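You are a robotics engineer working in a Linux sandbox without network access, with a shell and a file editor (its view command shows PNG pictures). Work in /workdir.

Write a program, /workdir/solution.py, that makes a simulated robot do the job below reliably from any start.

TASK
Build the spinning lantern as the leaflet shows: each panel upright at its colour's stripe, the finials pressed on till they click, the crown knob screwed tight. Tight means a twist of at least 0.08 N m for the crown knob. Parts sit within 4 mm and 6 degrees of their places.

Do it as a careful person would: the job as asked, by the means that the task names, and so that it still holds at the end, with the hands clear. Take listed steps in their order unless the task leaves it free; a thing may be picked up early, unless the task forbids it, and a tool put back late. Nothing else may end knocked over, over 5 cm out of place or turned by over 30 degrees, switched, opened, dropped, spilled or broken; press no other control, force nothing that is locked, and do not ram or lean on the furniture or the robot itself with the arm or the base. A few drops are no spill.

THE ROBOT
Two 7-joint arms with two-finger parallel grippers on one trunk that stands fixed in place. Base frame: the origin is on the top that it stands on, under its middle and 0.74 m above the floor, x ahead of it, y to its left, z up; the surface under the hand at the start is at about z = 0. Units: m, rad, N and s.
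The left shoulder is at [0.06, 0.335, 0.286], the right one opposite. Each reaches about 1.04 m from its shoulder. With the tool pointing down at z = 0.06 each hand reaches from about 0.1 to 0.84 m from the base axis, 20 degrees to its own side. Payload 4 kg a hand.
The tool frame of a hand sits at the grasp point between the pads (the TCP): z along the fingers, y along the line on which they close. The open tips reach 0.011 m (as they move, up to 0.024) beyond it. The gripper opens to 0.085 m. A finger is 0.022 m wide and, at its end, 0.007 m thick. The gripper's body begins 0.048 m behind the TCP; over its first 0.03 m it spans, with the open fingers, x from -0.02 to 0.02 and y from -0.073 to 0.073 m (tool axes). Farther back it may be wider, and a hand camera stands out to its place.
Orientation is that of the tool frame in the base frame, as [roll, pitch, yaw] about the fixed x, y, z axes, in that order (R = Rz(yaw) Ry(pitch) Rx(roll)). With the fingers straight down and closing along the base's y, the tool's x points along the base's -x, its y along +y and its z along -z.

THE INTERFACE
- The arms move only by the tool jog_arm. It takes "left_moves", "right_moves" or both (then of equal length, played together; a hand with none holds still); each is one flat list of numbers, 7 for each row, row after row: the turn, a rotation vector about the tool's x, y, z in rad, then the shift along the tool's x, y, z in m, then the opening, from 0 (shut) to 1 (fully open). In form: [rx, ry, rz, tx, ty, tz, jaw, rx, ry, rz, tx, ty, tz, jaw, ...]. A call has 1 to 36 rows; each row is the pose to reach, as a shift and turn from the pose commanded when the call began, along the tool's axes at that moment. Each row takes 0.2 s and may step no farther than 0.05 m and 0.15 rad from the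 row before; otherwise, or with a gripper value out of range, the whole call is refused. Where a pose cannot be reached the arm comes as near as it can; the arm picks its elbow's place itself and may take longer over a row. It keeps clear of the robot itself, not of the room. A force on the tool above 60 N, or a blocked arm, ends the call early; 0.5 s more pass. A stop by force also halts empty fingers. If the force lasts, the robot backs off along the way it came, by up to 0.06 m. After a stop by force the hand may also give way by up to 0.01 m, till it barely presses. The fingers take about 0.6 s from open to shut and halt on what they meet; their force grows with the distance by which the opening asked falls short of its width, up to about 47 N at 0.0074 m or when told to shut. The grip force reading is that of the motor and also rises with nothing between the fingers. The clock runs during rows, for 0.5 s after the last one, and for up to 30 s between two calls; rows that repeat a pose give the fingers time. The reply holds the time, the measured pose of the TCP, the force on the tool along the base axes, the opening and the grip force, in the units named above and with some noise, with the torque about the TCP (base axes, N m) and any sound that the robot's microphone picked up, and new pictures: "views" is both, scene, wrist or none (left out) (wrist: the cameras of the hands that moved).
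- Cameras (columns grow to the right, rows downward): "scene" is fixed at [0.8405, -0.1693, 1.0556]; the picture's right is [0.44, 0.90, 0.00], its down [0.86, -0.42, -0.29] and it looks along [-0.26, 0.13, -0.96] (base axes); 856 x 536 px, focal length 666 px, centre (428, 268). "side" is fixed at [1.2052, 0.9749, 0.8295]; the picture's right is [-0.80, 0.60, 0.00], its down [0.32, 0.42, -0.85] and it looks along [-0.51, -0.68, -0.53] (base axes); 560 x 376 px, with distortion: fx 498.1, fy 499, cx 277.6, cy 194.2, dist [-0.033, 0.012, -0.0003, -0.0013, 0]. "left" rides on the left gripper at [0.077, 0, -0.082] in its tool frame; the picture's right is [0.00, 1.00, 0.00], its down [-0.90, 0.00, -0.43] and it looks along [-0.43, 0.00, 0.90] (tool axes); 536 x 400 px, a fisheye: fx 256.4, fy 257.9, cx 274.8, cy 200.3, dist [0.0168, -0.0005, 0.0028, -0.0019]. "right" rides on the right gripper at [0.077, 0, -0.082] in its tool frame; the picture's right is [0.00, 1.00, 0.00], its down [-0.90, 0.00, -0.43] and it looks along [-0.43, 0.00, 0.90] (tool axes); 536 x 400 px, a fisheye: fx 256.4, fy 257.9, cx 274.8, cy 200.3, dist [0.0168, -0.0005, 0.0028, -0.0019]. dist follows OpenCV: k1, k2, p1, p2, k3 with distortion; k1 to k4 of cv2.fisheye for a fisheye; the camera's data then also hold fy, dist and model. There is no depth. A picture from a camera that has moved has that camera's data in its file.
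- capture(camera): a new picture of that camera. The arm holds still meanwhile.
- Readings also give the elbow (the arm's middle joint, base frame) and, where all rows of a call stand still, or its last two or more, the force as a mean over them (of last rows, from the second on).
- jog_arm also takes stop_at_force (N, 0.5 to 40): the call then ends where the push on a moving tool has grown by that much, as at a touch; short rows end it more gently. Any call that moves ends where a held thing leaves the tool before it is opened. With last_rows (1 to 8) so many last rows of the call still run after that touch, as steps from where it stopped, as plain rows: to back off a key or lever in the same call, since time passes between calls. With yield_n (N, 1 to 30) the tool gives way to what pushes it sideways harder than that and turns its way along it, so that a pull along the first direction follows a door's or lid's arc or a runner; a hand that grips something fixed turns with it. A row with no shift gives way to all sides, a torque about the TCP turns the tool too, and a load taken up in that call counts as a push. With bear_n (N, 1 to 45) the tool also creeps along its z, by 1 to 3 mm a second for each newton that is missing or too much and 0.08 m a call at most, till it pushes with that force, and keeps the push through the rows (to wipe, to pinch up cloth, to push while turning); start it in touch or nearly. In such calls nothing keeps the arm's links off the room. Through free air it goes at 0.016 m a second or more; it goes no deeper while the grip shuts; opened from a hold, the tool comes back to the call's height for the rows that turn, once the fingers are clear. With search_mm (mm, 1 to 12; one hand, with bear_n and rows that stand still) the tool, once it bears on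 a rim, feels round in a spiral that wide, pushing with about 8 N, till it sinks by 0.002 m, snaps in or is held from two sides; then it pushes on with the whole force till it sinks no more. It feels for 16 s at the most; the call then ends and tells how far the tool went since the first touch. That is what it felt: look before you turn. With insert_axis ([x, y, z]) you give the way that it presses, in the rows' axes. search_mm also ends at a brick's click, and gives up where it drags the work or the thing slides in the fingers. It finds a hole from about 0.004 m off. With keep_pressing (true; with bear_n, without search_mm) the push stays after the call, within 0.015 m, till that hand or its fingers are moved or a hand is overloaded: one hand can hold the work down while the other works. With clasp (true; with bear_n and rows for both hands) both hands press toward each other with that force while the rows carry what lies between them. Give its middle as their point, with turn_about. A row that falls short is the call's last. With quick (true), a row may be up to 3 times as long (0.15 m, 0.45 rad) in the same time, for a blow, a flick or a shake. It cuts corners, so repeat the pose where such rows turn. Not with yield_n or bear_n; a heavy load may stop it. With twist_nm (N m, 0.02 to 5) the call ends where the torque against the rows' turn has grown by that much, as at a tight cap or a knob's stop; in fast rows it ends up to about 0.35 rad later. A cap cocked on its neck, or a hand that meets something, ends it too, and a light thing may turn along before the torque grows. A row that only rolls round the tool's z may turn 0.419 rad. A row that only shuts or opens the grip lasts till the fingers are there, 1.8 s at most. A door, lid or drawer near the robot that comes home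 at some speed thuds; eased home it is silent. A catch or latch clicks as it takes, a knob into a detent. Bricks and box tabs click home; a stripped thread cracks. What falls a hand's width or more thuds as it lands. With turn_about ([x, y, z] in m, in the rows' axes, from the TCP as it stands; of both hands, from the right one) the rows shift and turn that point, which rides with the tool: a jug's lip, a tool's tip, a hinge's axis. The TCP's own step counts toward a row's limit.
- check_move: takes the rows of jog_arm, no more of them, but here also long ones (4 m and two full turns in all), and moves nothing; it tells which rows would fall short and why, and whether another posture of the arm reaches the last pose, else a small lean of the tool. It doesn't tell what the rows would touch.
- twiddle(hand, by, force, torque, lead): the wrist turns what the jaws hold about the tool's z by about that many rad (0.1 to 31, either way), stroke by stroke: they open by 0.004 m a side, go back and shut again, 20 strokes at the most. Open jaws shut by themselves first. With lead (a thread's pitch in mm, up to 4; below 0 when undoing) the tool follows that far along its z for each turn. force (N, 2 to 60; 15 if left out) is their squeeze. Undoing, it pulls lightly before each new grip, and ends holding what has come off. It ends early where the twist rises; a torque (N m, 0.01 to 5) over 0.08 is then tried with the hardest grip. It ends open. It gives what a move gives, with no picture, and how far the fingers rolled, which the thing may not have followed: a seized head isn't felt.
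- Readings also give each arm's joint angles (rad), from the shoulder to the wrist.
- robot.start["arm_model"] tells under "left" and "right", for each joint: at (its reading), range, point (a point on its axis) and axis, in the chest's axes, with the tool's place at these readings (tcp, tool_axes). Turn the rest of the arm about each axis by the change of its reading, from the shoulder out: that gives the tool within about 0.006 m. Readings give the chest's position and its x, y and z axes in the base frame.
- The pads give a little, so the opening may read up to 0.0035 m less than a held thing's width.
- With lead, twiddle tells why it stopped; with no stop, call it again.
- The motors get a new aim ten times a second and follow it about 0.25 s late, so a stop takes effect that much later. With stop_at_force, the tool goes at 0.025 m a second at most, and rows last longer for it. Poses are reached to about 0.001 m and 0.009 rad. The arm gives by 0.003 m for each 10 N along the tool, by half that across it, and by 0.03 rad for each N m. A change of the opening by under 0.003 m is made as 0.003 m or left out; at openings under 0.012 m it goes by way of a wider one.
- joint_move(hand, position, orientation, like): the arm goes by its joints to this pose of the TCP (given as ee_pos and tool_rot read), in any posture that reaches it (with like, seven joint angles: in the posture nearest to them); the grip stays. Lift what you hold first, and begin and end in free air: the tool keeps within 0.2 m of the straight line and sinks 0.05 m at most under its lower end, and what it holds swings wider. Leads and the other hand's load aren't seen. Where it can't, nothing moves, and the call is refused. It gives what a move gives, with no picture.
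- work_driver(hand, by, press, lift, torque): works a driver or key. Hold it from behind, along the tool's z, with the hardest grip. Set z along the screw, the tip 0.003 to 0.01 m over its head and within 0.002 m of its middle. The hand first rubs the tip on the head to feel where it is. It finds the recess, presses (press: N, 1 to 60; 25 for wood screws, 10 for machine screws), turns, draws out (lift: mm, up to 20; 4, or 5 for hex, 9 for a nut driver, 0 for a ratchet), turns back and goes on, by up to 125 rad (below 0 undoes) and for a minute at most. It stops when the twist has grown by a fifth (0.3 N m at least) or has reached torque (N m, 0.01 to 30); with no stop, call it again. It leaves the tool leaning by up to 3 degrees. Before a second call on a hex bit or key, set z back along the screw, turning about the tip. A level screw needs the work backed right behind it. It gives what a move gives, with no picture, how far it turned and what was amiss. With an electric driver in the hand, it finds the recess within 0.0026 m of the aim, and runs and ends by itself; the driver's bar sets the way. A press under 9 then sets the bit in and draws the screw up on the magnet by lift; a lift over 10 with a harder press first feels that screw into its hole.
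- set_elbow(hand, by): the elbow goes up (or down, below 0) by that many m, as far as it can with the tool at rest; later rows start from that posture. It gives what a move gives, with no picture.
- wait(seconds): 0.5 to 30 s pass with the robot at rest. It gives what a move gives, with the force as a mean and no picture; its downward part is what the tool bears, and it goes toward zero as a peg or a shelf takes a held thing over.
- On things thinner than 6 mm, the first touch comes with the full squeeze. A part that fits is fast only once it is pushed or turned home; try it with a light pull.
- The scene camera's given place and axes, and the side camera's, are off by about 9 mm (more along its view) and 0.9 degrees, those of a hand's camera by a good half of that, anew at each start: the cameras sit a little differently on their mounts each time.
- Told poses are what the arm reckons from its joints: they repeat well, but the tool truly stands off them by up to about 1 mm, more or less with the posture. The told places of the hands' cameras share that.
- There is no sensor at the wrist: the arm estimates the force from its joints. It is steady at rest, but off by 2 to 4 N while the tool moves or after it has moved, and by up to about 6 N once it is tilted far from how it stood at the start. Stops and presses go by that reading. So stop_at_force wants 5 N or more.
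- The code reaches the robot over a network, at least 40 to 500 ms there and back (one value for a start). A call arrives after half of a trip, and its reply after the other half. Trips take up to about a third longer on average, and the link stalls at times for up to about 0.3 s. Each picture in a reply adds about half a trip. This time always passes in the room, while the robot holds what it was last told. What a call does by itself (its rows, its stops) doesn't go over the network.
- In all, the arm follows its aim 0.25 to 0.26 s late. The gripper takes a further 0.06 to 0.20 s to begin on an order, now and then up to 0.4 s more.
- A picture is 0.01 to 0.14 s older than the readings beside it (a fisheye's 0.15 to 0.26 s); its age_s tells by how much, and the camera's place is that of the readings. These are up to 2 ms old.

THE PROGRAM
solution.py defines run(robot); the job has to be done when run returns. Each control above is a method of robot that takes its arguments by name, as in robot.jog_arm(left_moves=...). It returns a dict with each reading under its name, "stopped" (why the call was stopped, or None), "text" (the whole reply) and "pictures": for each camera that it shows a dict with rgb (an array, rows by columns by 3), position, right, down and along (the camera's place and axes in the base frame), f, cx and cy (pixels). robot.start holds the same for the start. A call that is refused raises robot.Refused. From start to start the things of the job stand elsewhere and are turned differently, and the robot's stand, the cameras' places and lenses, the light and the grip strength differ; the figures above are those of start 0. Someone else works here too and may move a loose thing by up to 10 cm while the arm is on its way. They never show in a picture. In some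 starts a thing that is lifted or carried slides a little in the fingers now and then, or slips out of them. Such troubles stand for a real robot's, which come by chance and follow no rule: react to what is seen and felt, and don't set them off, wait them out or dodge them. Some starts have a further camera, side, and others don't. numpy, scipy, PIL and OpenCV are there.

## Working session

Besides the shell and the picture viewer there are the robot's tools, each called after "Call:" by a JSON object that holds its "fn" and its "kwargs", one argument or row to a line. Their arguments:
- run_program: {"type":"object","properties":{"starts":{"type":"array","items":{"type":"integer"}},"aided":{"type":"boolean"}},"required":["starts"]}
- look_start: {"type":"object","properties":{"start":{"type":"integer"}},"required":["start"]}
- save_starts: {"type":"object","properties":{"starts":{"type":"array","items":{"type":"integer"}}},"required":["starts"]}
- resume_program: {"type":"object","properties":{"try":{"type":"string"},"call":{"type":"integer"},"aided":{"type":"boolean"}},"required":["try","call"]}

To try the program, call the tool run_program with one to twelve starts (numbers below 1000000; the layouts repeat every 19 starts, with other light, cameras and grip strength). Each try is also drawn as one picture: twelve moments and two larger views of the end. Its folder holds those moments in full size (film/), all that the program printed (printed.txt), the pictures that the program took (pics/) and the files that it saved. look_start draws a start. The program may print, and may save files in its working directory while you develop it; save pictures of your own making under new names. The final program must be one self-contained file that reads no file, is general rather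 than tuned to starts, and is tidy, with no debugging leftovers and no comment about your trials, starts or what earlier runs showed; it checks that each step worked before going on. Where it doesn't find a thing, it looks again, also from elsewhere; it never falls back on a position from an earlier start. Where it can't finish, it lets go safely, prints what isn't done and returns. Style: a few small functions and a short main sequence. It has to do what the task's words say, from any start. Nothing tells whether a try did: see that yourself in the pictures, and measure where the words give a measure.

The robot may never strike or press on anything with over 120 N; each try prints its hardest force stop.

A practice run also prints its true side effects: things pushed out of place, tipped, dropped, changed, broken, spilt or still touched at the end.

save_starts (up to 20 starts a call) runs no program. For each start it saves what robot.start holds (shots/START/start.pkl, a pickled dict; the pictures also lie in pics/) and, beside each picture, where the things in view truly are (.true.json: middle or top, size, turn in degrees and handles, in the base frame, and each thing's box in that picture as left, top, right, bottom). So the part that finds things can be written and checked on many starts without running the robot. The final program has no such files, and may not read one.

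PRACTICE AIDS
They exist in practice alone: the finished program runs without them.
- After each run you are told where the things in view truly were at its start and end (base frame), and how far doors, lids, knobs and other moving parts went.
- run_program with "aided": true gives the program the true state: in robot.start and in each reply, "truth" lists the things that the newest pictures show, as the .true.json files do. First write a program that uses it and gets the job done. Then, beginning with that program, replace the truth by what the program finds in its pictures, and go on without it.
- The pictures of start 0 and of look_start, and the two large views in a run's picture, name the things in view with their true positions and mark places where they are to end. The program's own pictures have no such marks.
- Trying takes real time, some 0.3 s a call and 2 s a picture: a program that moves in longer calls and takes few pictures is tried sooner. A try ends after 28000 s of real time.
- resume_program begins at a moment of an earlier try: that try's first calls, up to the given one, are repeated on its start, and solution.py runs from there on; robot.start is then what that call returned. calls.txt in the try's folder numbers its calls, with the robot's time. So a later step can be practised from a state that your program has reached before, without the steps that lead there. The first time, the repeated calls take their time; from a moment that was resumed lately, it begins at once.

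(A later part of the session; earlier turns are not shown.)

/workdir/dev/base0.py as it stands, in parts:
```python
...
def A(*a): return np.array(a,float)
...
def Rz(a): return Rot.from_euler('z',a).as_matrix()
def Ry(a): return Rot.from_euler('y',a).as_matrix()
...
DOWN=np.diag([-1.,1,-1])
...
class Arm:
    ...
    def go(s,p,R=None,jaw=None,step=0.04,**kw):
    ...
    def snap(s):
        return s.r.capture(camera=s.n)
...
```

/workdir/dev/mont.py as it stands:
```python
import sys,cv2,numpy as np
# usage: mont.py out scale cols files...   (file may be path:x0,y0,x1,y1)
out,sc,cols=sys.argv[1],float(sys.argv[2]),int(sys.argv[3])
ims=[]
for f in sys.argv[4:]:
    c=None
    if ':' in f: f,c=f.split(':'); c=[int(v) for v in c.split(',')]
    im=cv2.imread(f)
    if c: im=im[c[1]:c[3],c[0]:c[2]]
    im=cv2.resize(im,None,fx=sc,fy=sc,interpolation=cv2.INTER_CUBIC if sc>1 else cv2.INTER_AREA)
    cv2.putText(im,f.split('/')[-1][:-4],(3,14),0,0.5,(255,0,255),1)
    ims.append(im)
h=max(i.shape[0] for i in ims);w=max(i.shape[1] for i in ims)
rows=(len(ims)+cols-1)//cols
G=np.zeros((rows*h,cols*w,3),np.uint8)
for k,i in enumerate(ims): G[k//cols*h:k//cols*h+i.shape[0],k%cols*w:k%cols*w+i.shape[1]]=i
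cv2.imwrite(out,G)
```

View /tmp/a.png

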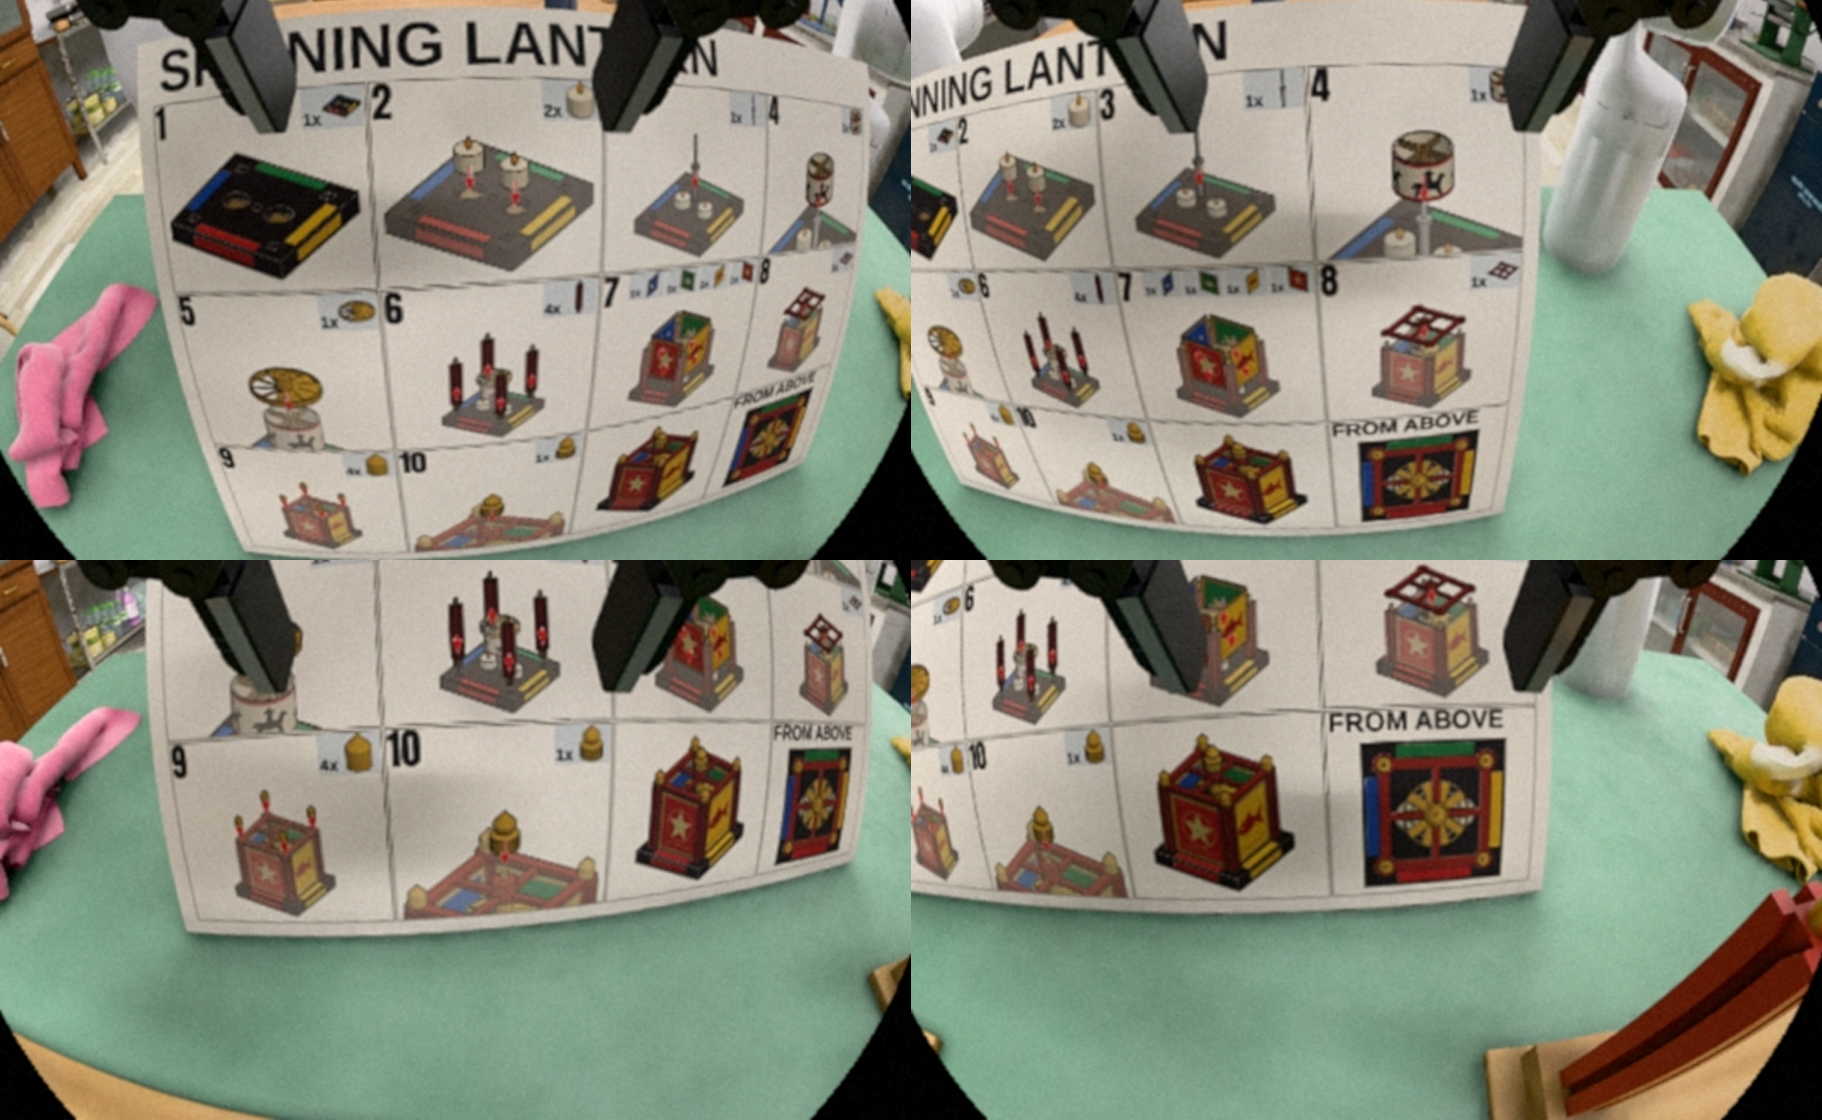

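View /tmp/b.png

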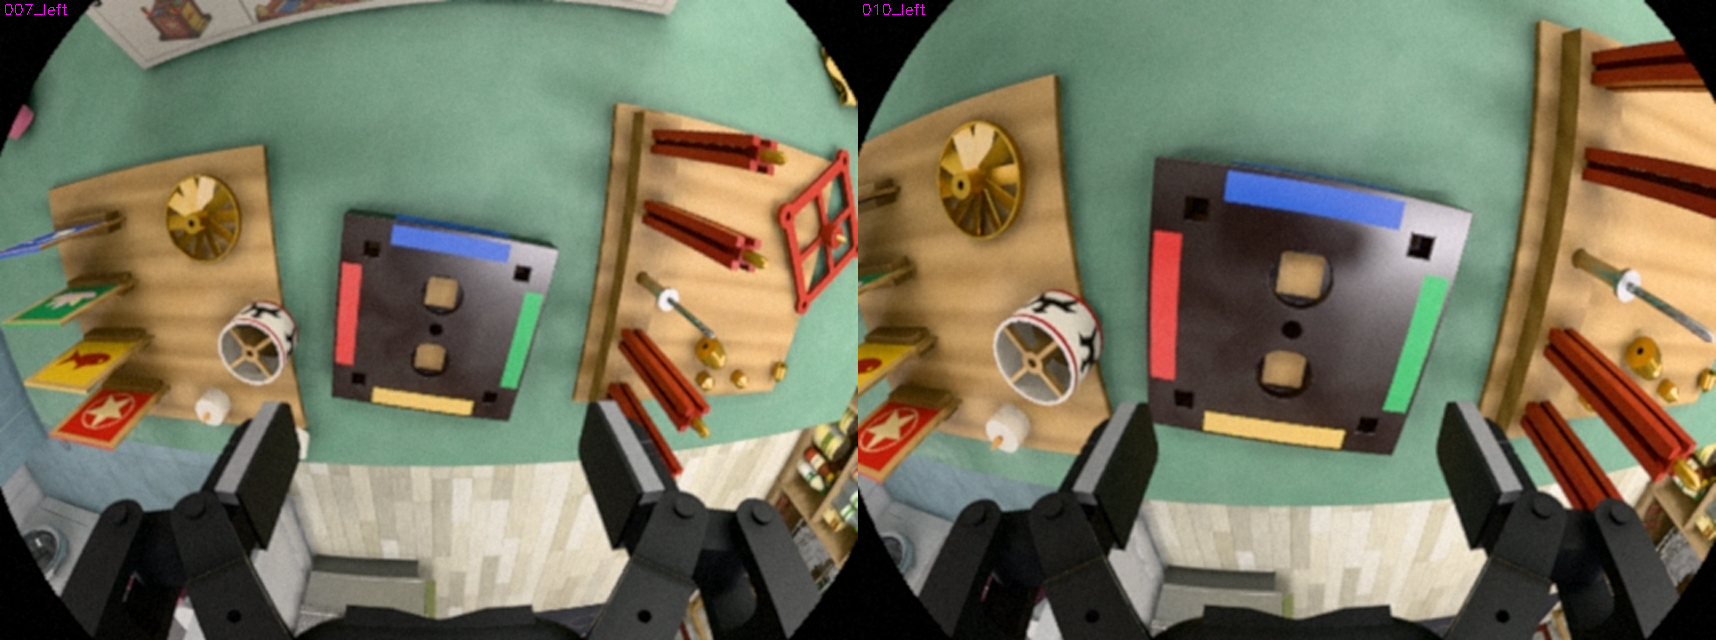

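```bash
cd /workdir
cat dev/base0.py > solution.py; cat >> solution.py <<'E'
def run(robot):
    L=Arm(robot,'left');R=Arm(robot,'right')
    def Y(a): return Rz(np.radians(a))@DOWN
    def at(H,p,Rm,safe=None):
        H.go(A(*p),Rm); H.snap()
    # right side
    L.go(A(.45,.42,.35),DOWN)
    R.go(A(.5,-.19,.2),DOWN)
    at(R,(.50,-.19,.06),DOWN)
    at(R,(.56,-.19,.045),DOWN)
    R.go(A(.56,-.19,.09))
    at(R,(.62,-.147,.075),DOWN)
    at(R,(.68,-.19,.06),DOWN)
    R.go(A(.68,-.19,.2))
    at(R,(.62,-.325,.15),DOWN)
    at(R,(.49,-.325,.135),DOWN)
    R.go(A(.6,-.3,.2),Y(90))
    at(R,(.6,-.25,.135),Y(90))
    R.go(A(.66,-.325,.2),Y(180))
    at(R,(.66,-.325,.135),Y(180))
    R.go(A(.66,-.325,.2),Y(90))
    R.go(A(.4,-.4,.3),Y(30))
    # left side
    L.go(A(.5,.38,.2),DOWN)
    at(L,(.53,.39,.075),DOWN)
    at(L,(.46,.39,.07),DOWN)
    at(L,(.62,.29,.06),DOWN)
    at(L,(.665,.29,.05),DOWN)
    L.go(A(.62,.29,.2),DOWN)
    at(L,(.56,.158,.17),DOWN)
    L.go(A(.56,.2,.2),Y(90))
    at(L,(.534,.17,.17),Y(90))
    L.go(A(.534,.29,.2),Ry(0)@Y(90))
    L.go(A(.534,.29,.2),Y(180))
    L.go(A(.578,.0,.2),Y(180))
    at(L,(.54,.0,.06),Y(180))
    L.go(A(.578,.0,.2),Y(180))
E
```

```text
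(no output)
```

Call:
{"fn": "run_program", "kwargs": {
  "starts": [0]
}}

```text
start 0: the program ran to its end; ended at 56 s after 45 calls; force stops 0; side effects: none; picture: runs/003_start0/film.png
truly, at the start (base frame, m): lantern plinth middle [0.578, -0.002, 0.013], turned -10.0 degrees; battery tea light middle [0.665, -0.22, 0.019], turned 90.0 degrees; battery tea light middle [0.707, -0.144, 0.015], turned 28.0 degrees; lantern spindle middle [0.534, 0.159, 0.068], turned 89.0 degrees; picture drum middle [0.588, -0.147, 0.028], turned -58.0 degrees; vane wheel middle [0.487, -0.19, 0.018], turned 90.0 degrees; grooved post middle [0.638, 0.156, 0.082], turned 89.0 degrees; grooved post middle [0.586, 0.157, 0.082], turned 89.0 degrees; grooved post middle [0.482, 0.16, 0.082], turned 89.0 degrees; grooved post middle [0.43, 0.161, 0.082], turned 89.0 degrees; red lantern panel middle [0.65, -0.325, 0.061], turned 90.0 degrees; yellow lantern panel middle [0.592, -0.325, 0.061], turned 90.0 degrees; green lantern panel middle [0.534, -0.325, 0.061], turned 90.0 degrees; blue lantern panel middle [0.476, -0.325, 0.061], turned 90.0 degrees; roof frame middle [0.482, 0.391, 0.023], turned -143.0 degrees; corner finial middle [0.641, 0.216, 0.019], turned 89.0 degrees
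truly, at the end (base frame, m): lantern plinth middle [0.578, -0.002, 0.013], turned -10.0 degrees; battery tea light middle [0.665, -0.22, 0.019], turned 90.0 degrees; battery tea light middle [0.707, -0.144, 0.015], turned 28.0 degrees; lantern spindle middle [0.534, 0.159, 0.068], turned 89.0 degrees; picture drum middle [0.598, -0.147, 0.028], turned -58.0 degrees; vane wheel middle [0.487, -0.19, 0.018], turned 90.0 degrees; grooved post middle [0.638, 0.156, 0.082], turned 89.0 degrees; grooved post middle [0.586, 0.157, 0.082], turned 89.0 degrees; grooved post middle [0.482, 0.16, 0.082], turned 89.0 degrees; grooved post middle [0.43, 0.161, 0.082], turned 89.0 degrees; red lantern panel middle [0.65, -0.325, 0.061], turned 90.0 degrees; yellow lantern panel middle [0.592, -0.325, 0.061], turned 90.0 degrees; green lantern panel middle [0.534, -0.325, 0.061], turned 90.0 degrees; blue lantern panel middle [0.476, -0.325, 0.061], turned 90.0 degrees; roof frame middle [0.482, 0.391, 0.023], turned -143.0 degrees; corner finial middle [0.641, 0.216, 0.019], turned 89.0 degrees
t 25.8
right go [ 0.4 -0.4  0.3] err [ 143.8  108.5 -107.7] [-0.0349 -0.0266  0.347 ] stopped in row 2 (right hand): the arm was blocked (upper arm on something outside); the commanded pose is now the measured one q [-0.588  1.068 -1.567  1.553  1.112  1.581  3.047] F [1.5, 0.5, 0.0] t 26.8
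left go [0.5  0.38 0.2 ] err [-0.3  0.1 -0.9] [-0.0004  0.002  -0.0006] None q [-0.74   0.635 -1.007  1.66   0.576  1.173  2.73 ] F [2.0, 0.5, -0.8] t 28.6
left go [0.53  0.39  0.075] err [ 0.3 -0.2  0.5] [-0.0004  0.002  -0.0006] None q [-0.628  0.853 -0.838  1.705  0.763  0.944  2.628] F [3.5, -0.2, -0.5] t 30.3
left go [0.46 0.39 0.07] err [-0.2  0.7  0. ] [ 0.0016 -0.005  -0.0006] None q [-0.709  0.754 -0.838  1.958  0.798  0.794  2.548] F [3.0, -0.5, 0.3] t 31.9
left go [0.62 0.29 0.06] err [ 0.1 -0.2 -0.5] [-0.0006 -0.002   0.0016] None q [-0.325  1.004 -0.791  1.375  0.752  1.072  2.546] F [2.0, -1.9, 0.3] t 34.2
left go [0.665 0.29  0.05 ] err [ 0.2 -0.1  0.4] [-0.0004  0.003  -0.0006] None q [-0.271  1.094 -0.778  1.169  0.749  1.159  2.628] F [1.6, -0.8, 1.4] t 35.9
left go [0.62 0.29 0.2 ] err [-0.1  0.4  0.8] [-0.0004  0.002  -0.0006] None q [-0.335  0.838 -0.871  1.203  0.618  1.367  2.658] F [2.5, -2.4, -0.1] t 37.8
left go [0.56  0.158 0.17 ] err [ 0.3 -0.9 -0.9] [-0.0004  0.002  -0.0006] None q [-0.124  0.81  -0.873  1.389  0.628  1.234  2.339] F [1.0, -1.5, 1.6] t 39.5
left go [0.56 0.2  0.2 ] err [0.  0.4 0.1] [ 0.     -0.0036  0.0058] None q [-0.04   0.634 -0.503  1.405  0.316  1.182  1.065] F [3.8, -2.6, 0.3] t 43.0
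left go [0.534 0.17  0.17 ] err [-0.3  0.4 -0.6] [-0.     -0.0016 -0.0052] None q [ 0.019  0.634 -0.499  1.517  0.33   1.073  0.981] F [2.3, -0.5, -0.4] t 44.3
left go [0.534 0.29  0.2  ] err [-0.1 -0.2  0.8] [-0.      0.0016  0.0038] None q [-0.244  0.55  -0.515  1.552  0.29   1.121  1.234] F [1.9, 0.0, 0.4] t 46.3
left go [0.534 0.29  0.2  ] err [-0.2 -0.1  0. ] [ 0.0016 -0.     -0.002 ] None q [ 0.007  0.496 -0.117  1.566  0.065  1.086 -0.136] F [0.1, -1.5, 2.1] t 49.5
left go [0.578 0.    0.2  ] err [ 0.2 -0.1 -0.3] [ 0.0036  0.002  -0.003 ] None q [ 0.511  0.826 -0.131  0.953  0.099  1.372 -0.616] F [3.6, -0.8, -2.5] t 52.0
left go [0.54 0.   0.06] err [ 0.6 -0.2  0.1] [ 0.0006 -0.005   0.005 ] None q [ 0.543  0.892 -0.112  1.302  0.11   0.949 -0.682] F [3.5, 0.2, -0.5] t 53.7
left go [0.578 0.    0.2  ] err [ 0.1  0.7 -0.1] [-0.0036  0.004  -0.002 ] None q [ 0.511  0.82  -0.12   0.96   0.086  1.365 -0.609] F [0.9, 0.1, -2.4] t 55.7
```

```bash
cd /workdir; head -20 runs/003_start0/printed.txt | cut -c1-330; ls runs/003_start0/pics/*.png | xargs -n1 basename | tr '\n' ' '; ls runs/003_start0/film; P=runs/003_start0/pics; python3 dev/mont.py /tmp/a.png 1.5 3 $(ls $P/*_right.png | tail -n +2 | sed 's/$/:68,0,468,340/')
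```

```text
left go [0.45 0.42 0.35] err [-0.2  0.   0.7] [-0.0004  0.     -0.0006] None q [-0.944  0.361 -1.031  1.456  0.309  1.497  3.061] F [1.3, 0.4, -1.1] t 2.7
right go [ 0.5  -0.19  0.2 ] err [ 0.  -0.3 -0.1] [0.0016 0.     0.0004] None q [-0.237  0.623 -0.88   1.599  0.51   1.164  2.386] F [-0.1, 0.7, 0.1] t 4.3
right go [ 0.5  -0.19  0.06] err [-0.6  0.3  0. ] [0.0016 0.     0.0004] None q [-0.143  0.815 -0.719  1.766  0.703  0.834  2.227] F [0.9, 0.7, 1.2] t 6.0
right go [ 0.56  -0.19   0.045] err [ 0.  -0.3 -0.3] [-0.0004 -0.      0.0004] None q [-0.127  0.93  -0.705  1.559  0.709  0.923  2.321] F [-0.3, 0.9, 0.3] t 7.6
right go [ 0.56 -0.19  0.09] err [ 0.5 -0.3  1.2] [-0.0052 -0.      0.    ] None q [-0.143  0.864 -0.749  1.522  0.658  1.023  2.36 ] F [0.0, 0.8, -1.4] t 9.1
right go [ 0.62  -0.147  0.075] err [-0.8  0.7 -1. ] [-0.0016  0.002   0.0016] None q [-0.017  1.005 -0.719  1.241  0.665  1.133  2.4  ] F [0.0, -0.5, -0.3] t 10.6
right go [ 0.68 -0.19  0.06] err [ 0.5 -1.5  0.2] [ 0.0036 -0.003  -0.0066] None q [-0.058  1.112 -0.709  1.023  0.67   1.21   2.559] F [0.4, 0.5, 0.3] t 12.2
right go [ 0.68 -0.19  0.2 ] err [0.5 1.6 0.3] [ 0.002 -0.002  0.   ] None q [-0.023  0.976 -0.745  0.819  0.595  1.503  2.637] F [1.0, -1.0, 0.4] t 14.1
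right go [ 0.62  -0.325  0.15 ] err [-0.2 -1.1  0.4] [-0.0036  0.003   0.0036] None q [-0.379  0.867 -0.789  1.286  0.613  1.236  2.714] F [-0.6, 0.3, 1.0] t 16.0
right go [ 0.49  -0.325  0.135] err [-0.1 -0.7  0.1] [-0.0036  0.001   0.0016] None q [-0.539  0.656 -0.843  1.798  0.59   0.963  2.588] F [0.4, 1.1, 1.1] t 17.9
right go [ 0.6 -0.3  0.2] err [-59.  -13.7 -32.1] [-0.0026  0.0018 -0.8302] stopped in row 7 (right hand): the arm was blocked; the commanded pose is now the measured one q [-0.628  0.962 -1.337  1.569  0.949  1.384  3.075] F [0.5, 0.4, -0.2] t 20.3
right go [ 0.6   -0.25   0.135] err [-57.4 -61.9  36.3] [-0.011  -0.0127 -0.8031] stopped in row 2 (right hand): the arm was blocked (upper arm on something outside); the commanded pose is now the measured one q [-0.623  0.974 -1.368  1.569  0.979  1.412  3.077] F [-0.3, 1.8, -0.1] t 21.3
right go [ 0.66  -0.325  0.2  ] err [-115.9   13.6  -21.3] [ 0.0087 -0.0441 -2.3506] stopped in row 1 (right hand): the arm was blocked (upper arm on something outside); the commanded pose is now the measured one q [-0.62   0.981 -1.403  1.566  1.009  1.443  3.075] F [-0.8, 2.0, 0.1] t 22.6
right go [ 0.66  -0.325  0.135] err [-114.3   27.9   50.3] [ 0.0195 -0.0587 -2.3343] stopped in row 1 (right hand): the arm was blocked (upper arm on something outside); the commanded pose is now the measured one q [-0.59   0.986 -1.433  1.559  1.03   1.471  3.049] F [-1.6, 0.2, 1.7] t 24.3
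right go [ 0.66  -0.325  0.2  ] err [-107.2   27.8   -9.7] [-0.0234 -0.0486 -0.7069] stopped in row 1 (right hand): the arm was blocked (upper arm on something outside); the commanded pose is now the measured one q [-0.583  1.077 -1.559  1.529  1.127  1.588  3.061] F [-0.3, -0.4, -1.0] t 25.8
right go [ 0.4 -0.4  0.3] err [ 143.8  108.5 -107.7] [-0.0349 -0.0266  0.347 ] stopped in row 2 (right hand): the arm was blocked (upper arm on something outside); the commanded pose is now the measured one q [-0.588  1.068 -1.567  1.553  1.112  1.581  3.047] F [1.5, 0.5, 0.0] t 26.8
left go [0.5  0.38 0.2 ] err [-0.3  0.1 -0.9] [-0.0004  0.002  -0.0006] None q [-0.74   0.635 -1.007  1.66   0.576  1.173  2.73 ] F [2.0, 0.5, -0.8] t 28.6
left go [0.53  0.39  0.075] err [ 0.3 -0.2  0.5] [-0.0004  0.002  -0.0006] None q [-0.628  0.853 -0.838  1.705  0.763  0.944  2.628] F [3.5, -0.2, -0.5] t 30.3
left go [0.46 0.39 0.07] err [-0.2  0.7  0. ] [ 0.0016 -0.005  -0.0006] None q [-0.709  0.754 -0.838  1.958  0.798  0.794  2.548] F [3.0, -0.5, 0.3] t 31.9
left go [0.62 0.29 0.06] err [ 0.1 -0.2 -0.5] [-0.0006 -0.002   0.0016] None q [-0.325  1.004 -0.791  1.375  0.752  1.072  2.546] F [2.0, -1.9, 0.3] t 34.2
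000_left.png 000_right.png 000_scene.png 000_side.png 005_right.png 007_right.png 010_right.png 013_right.png 016_right.png 019_right.png 022_right.png 026_right.png 032_left.png 034_left.png 036_left.png 039_left.png 042_left.png 046_left.png 052_left.png 00_0s.png
01_6s.png
02_12s.png
03_18s.png
04_24s.png
05_30s.png
06_30s.png
07_36s.png
08_43s.png
09_50s.png
10_56s.png
11_56s.png
```

View /tmp/a.png

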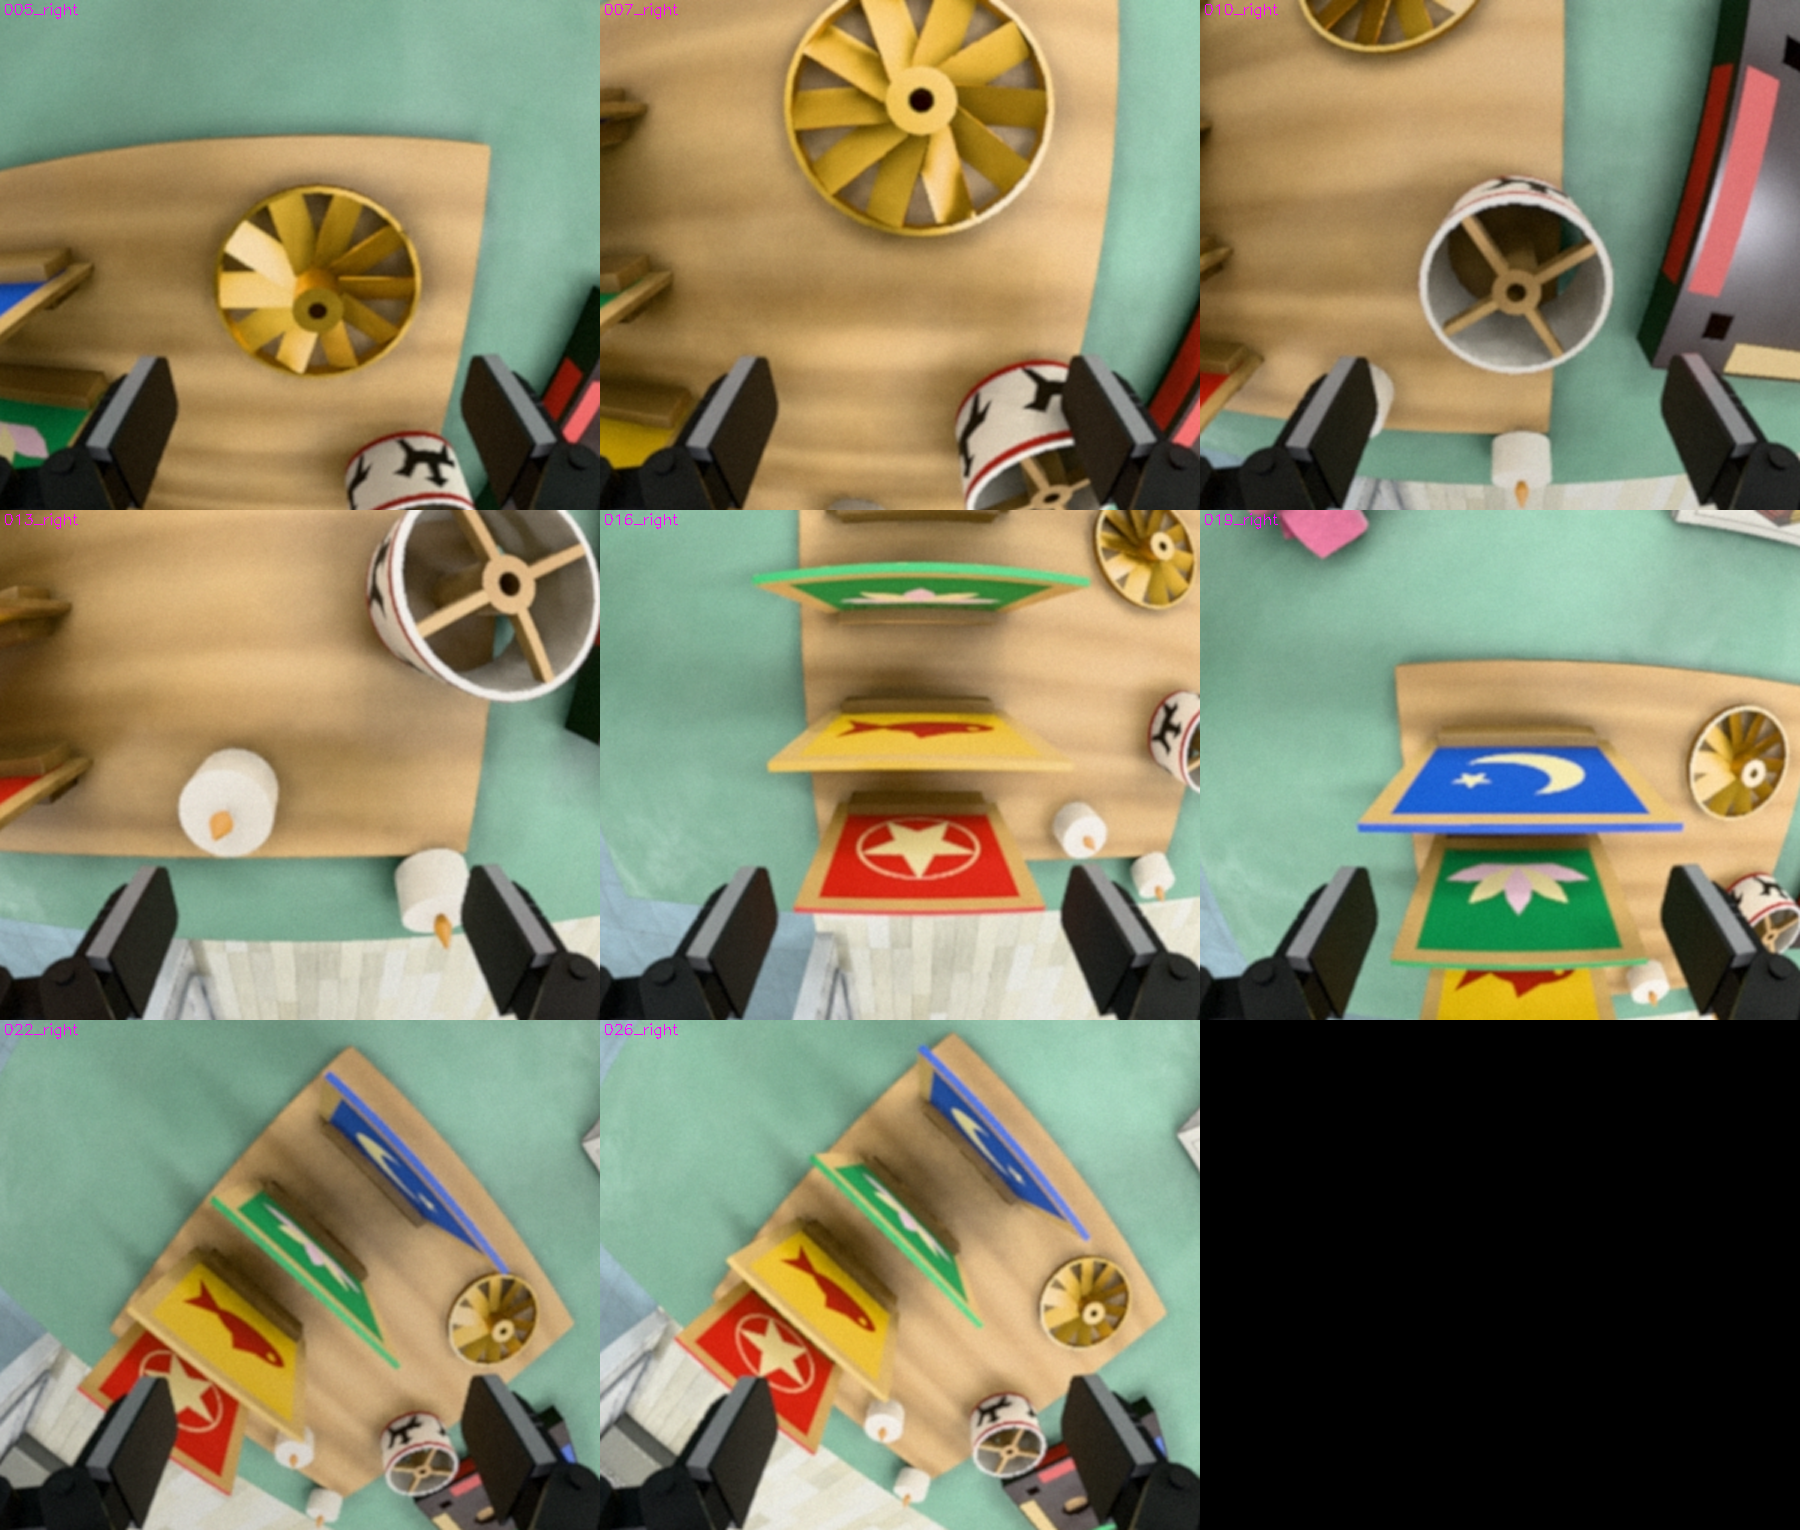

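View /workdir/runs/003_start0/film.png

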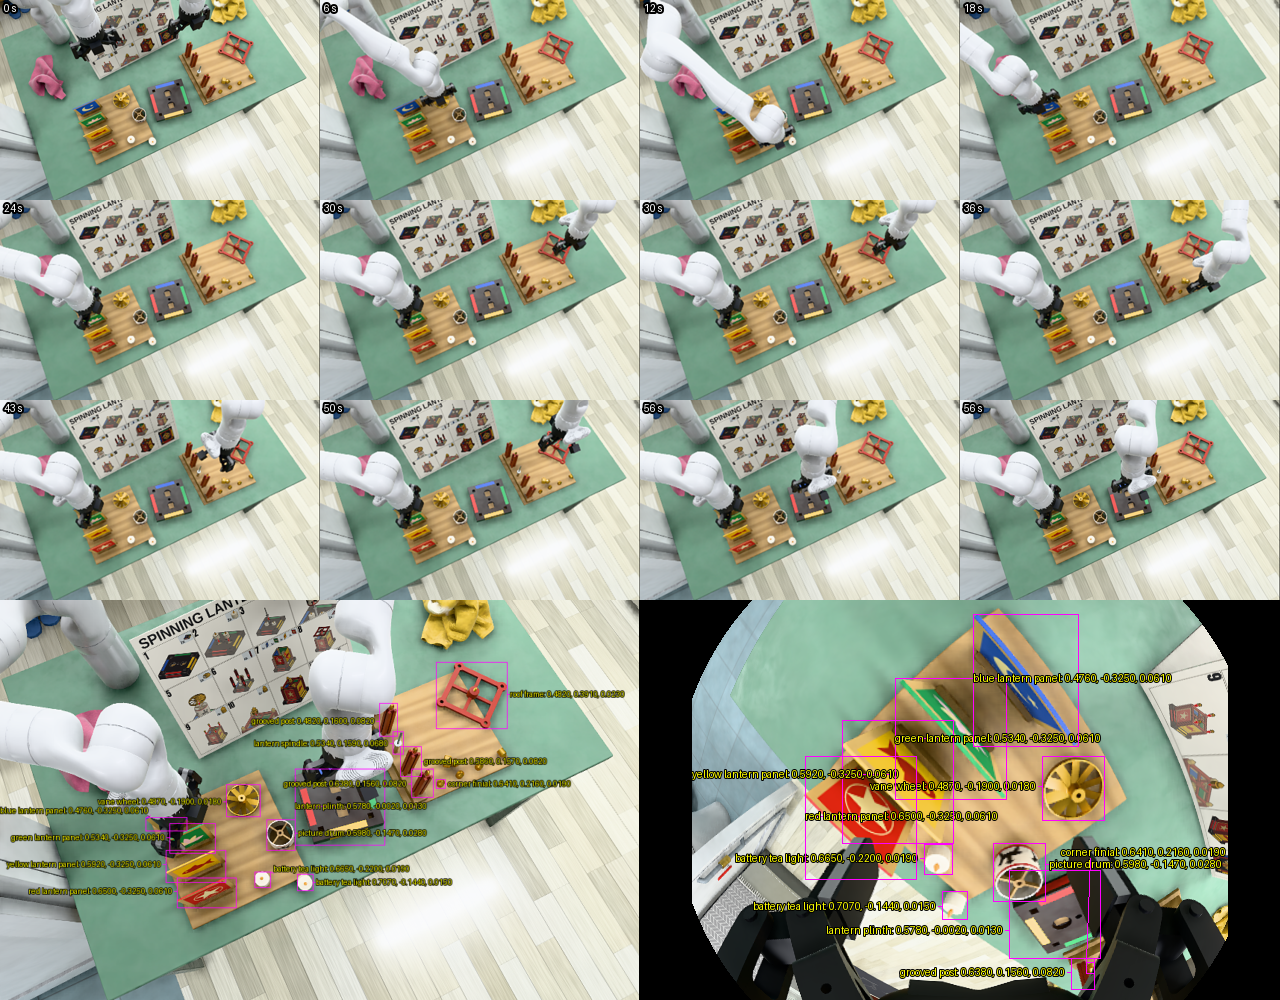

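```bash
cd /workdir; P=runs/003_start0/pics; python3 dev/mont.py /tmp/a.png 1.5 3 $(ls $P/*_left.png | tail -n +2 | head -6| sed 's/$/:68,0,468,340/'); python3 dev/mont.py /tmp/b.png 2.2 1 $P/052_left.png
```

```text
(no output)
```

View /tmp/a.png

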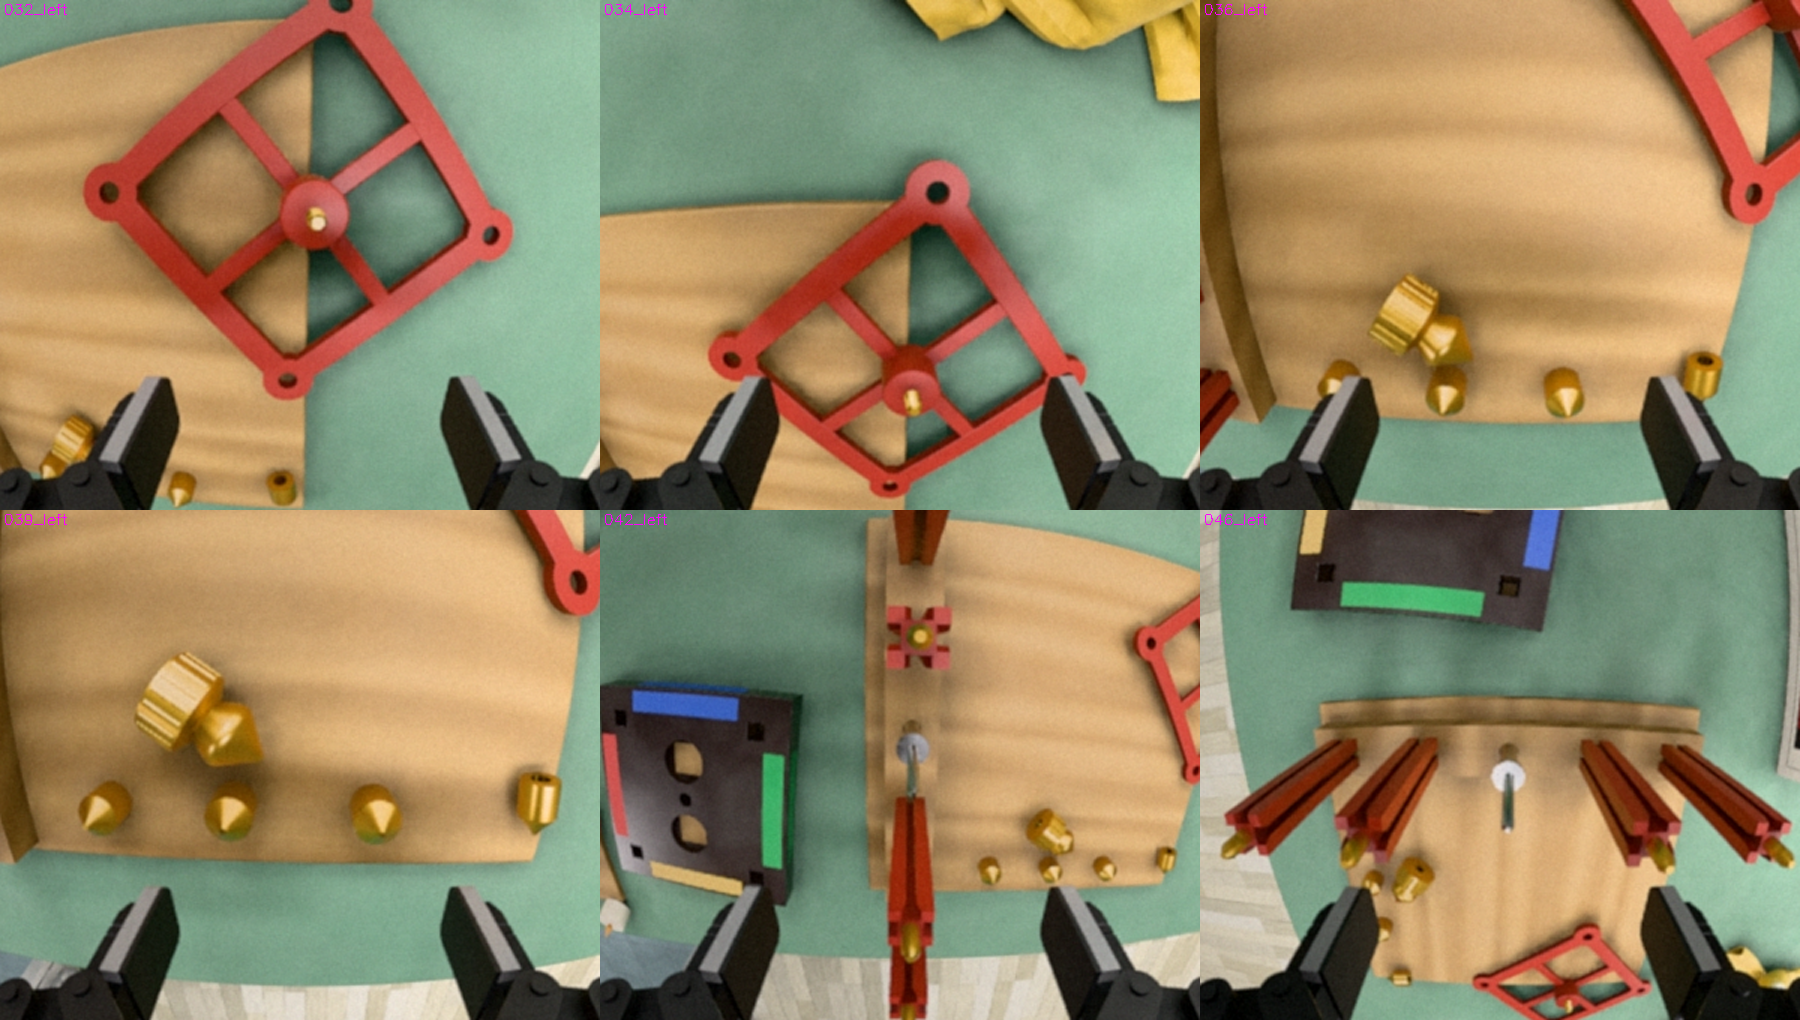

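View /tmp/b.png

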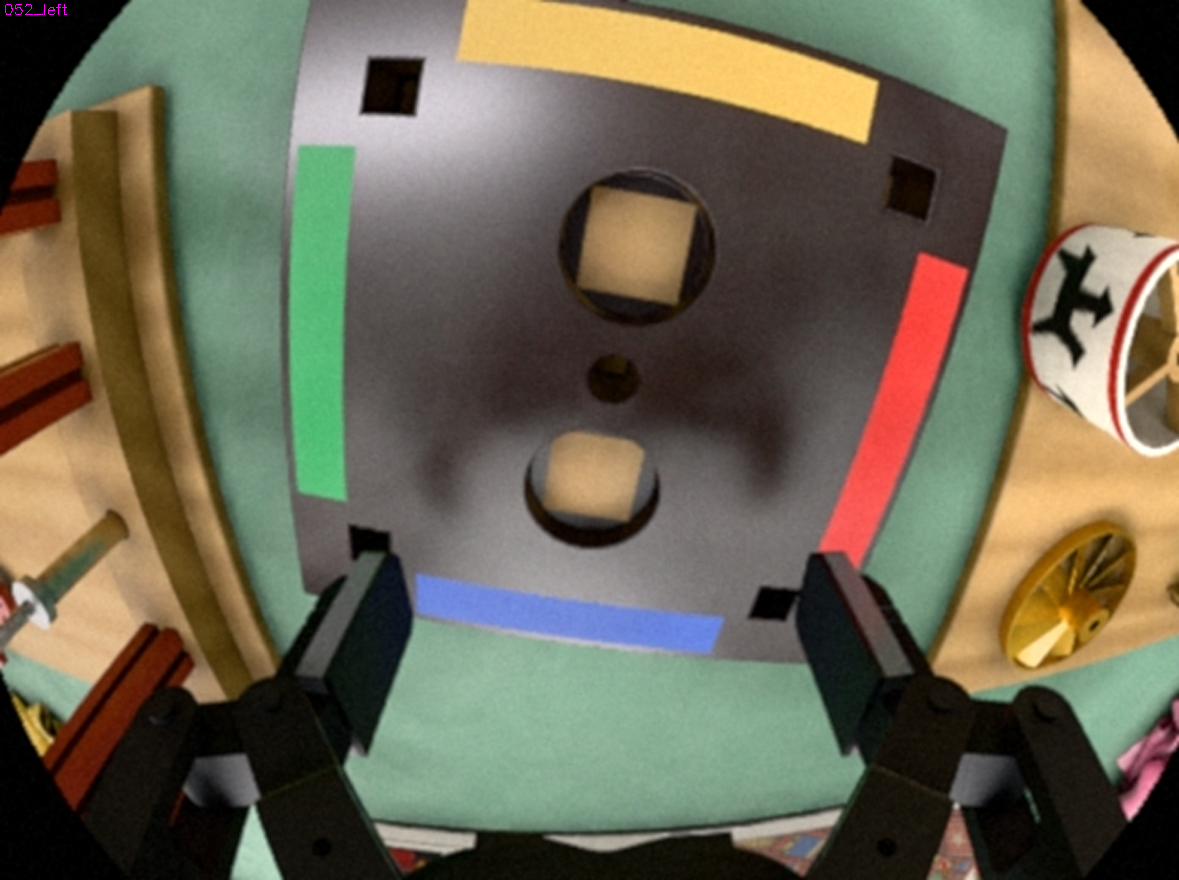

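```bash
cd /workdir
cat > dev/v0.py <<'E'
import numpy as np, cv2, json
from scipy.spatial.transform import Rotation as Rot
def A(*a): return np.array(a,float)
def load(f):
    d=json.load(open(f[:-4]+'.json')); d={k:(np.array(v) if isinstance(v,list) else v) for k,v in d.items()}
    d['rgb']=cv2.imread(f)[:,:,::-1].copy(); return d
class Cam:
    def __init__(s,d,delta=np.zeros(6)):
        s.d=d; s.rgb=d['rgb']
        R=Rot.from_matrix(np.array([d['right'],d['down'],d['along']]).T).as_matrix()
        s.p=d['position']+R@delta[:3]; s.R=R@Rot.from_rotvec(delta[3:6]).as_matrix()
        s.f=A(d['f'],d.get('fy',d['f'])); s.c=A(d['cx'],d['cy']); s.k=d.get('dist'); s.fish=d.get('model')=='fisheye'
        if len(delta)>6: s.f=s.f*(1+delta[6]); s.c=s.c+delta[7:9]*100
    def proj(s,P):
        X=(P-s.p)@s.R
        if not s.fish: return X[...,:2]/X[...,2:]*s.f+s.c
        r=np.hypot(X[...,0],X[...,1])+1e-12; t=np.arctan2(r,X[...,2]); t2=t*t; k=s.k
        td=t*(1+t2*(k[0]+t2*(k[1]+t2*(k[2]+t2*k[3]))))
        return X[...,:2]*(td/r)[...,None]*s.f+s.c
    def ray(s,uv):
        x=(np.asarray(uv,float)-s.c)/s.f
        if not s.fish: d=np.concatenate([x,np.ones_like(x[...,:1])],-1)
        else:
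            td=np.hypot(x[...,0],x[...,1])+1e-12; t=td.copy(); k=s.k
            for _ in range(8): t2=t*t; t=td/(1+t2*(k[0]+t2*(k[1]+t2*(k[2]+t2*k[3]))))
            d=np.concatenate([x*(np.sin(t)/td)[...,None],np.cos(t)[...,None]],-1)
        d=d@s.R.T; return d/np.linalg.norm(d,axis=-1,keepdims=True)
    def onz(s,uv,z):
        d=s.ray(uv); return s.p+d*((z-s.p[2])/d[...,2:])
def plane(cam,o,ex,ey,w,h,res,grid=0.005):
    """image of the plane o+u*ex+v*ey, u right, v up"""
    u=np.arange(-w,w,res); v=np.arange(h,-h,-res)
    P=o+u[None,:,None]*ex+v[:,None,None]*ey
    uv=cam.proj(P).astype(np.float32)
    im=cv2.remap(cam.rgb,uv[...,0],uv[...,1],cv2.INTER_CUBIC)[:,:,::-1].copy()
    if grid:
        for k in range(-int(w/grid),int(w/grid)+1):
            for j in range(-int(h/grid),int(h/grid)+1):
                x,y=int(round((k*grid+w)/res)),int(round((h-j*grid)/res))
                cv2.circle(im,(x,y),1 if (k%2 or j%2) else 2,(255,255,0) if k and j else (255,0,255),-1)
    return im
E
python3 - <<'E'
import sys; sys.path.insert(0,'/workdir/dev')
from v0 import *
a=np.radians(-10);ex=A(np.cos(a),np.sin(a),0);ey=A(-np.sin(a),np.cos(a),0)
ims=[plane(Cam(load(f)),A(.578,-.002,.026),ex,ey,.09,.09,.00025,0.01) for f in ('/workdir/runs/002_start0/pics/010_left.png','/workdir/runs/003_start0/pics/052_left.png')]
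cv2.imwrite('/tmp/a.png',np.hstack(ims))
import pickle
for i in range(0,19,3):
    d=pickle.load(open(f'/workdir/shots/{i}/start.pkl','rb'))
    for h in('left','right'):
        R=Rot.from_euler('xyz',d[h+'_tool_rot']).as_matrix();c=Cam(d['pictures'][h])
        print(np.round(R.T@(c.p-d[h+'_ee_pos']),4),np.round(R.T@c.R[:,2],4),end=' ')
    print()
E
```

```text
[ 0.0768  0.0001 -0.0814] [-0.4305  0.0011  0.9026] [ 0.0762 -0.0004 -0.0817] [-4.296e-01 -1.000e-04  9.030e-01] 
[ 0.0769  0.0001 -0.0812] [-4.327e-01  2.000e-04  9.015e-01] [ 0.0767 -0.0008 -0.0816] [-0.4321  0.      0.9018] 
[ 0.0774 -0.0004 -0.0813] [-4.304e-01  5.000e-04  9.026e-01] [ 0.0775  0.0005 -0.0815] [-4.300e-01  5.000e-04  9.028e-01] 
[ 0.0765  0.0001 -0.0811] [-4.305e-01 -9.000e-04  9.026e-01] [ 0.077  -0.0007 -0.0814] [-4.303e-01 -3.000e-04  9.027e-01] 
[ 0.0768 -0.0002 -0.0815] [-4.302e-01 -6.000e-04  9.027e-01] [ 0.0775 -0.0003 -0.0814] [-4.298e-01  5.000e-04  9.029e-01] 
[ 0.0764  0.0001 -0.0809] [-4.302e-01 -9.000e-04  9.027e-01] [ 0.0768 -0.0009 -0.0818] [-4.294e-01 -2.000e-04  9.031e-01] 
[ 0.0764 -0.0003 -0.0812] [-0.4311  0.0016  0.9023] [ 0.0773 -0.0001 -0.0814] [-0.4312  0.001   0.9022] 
```

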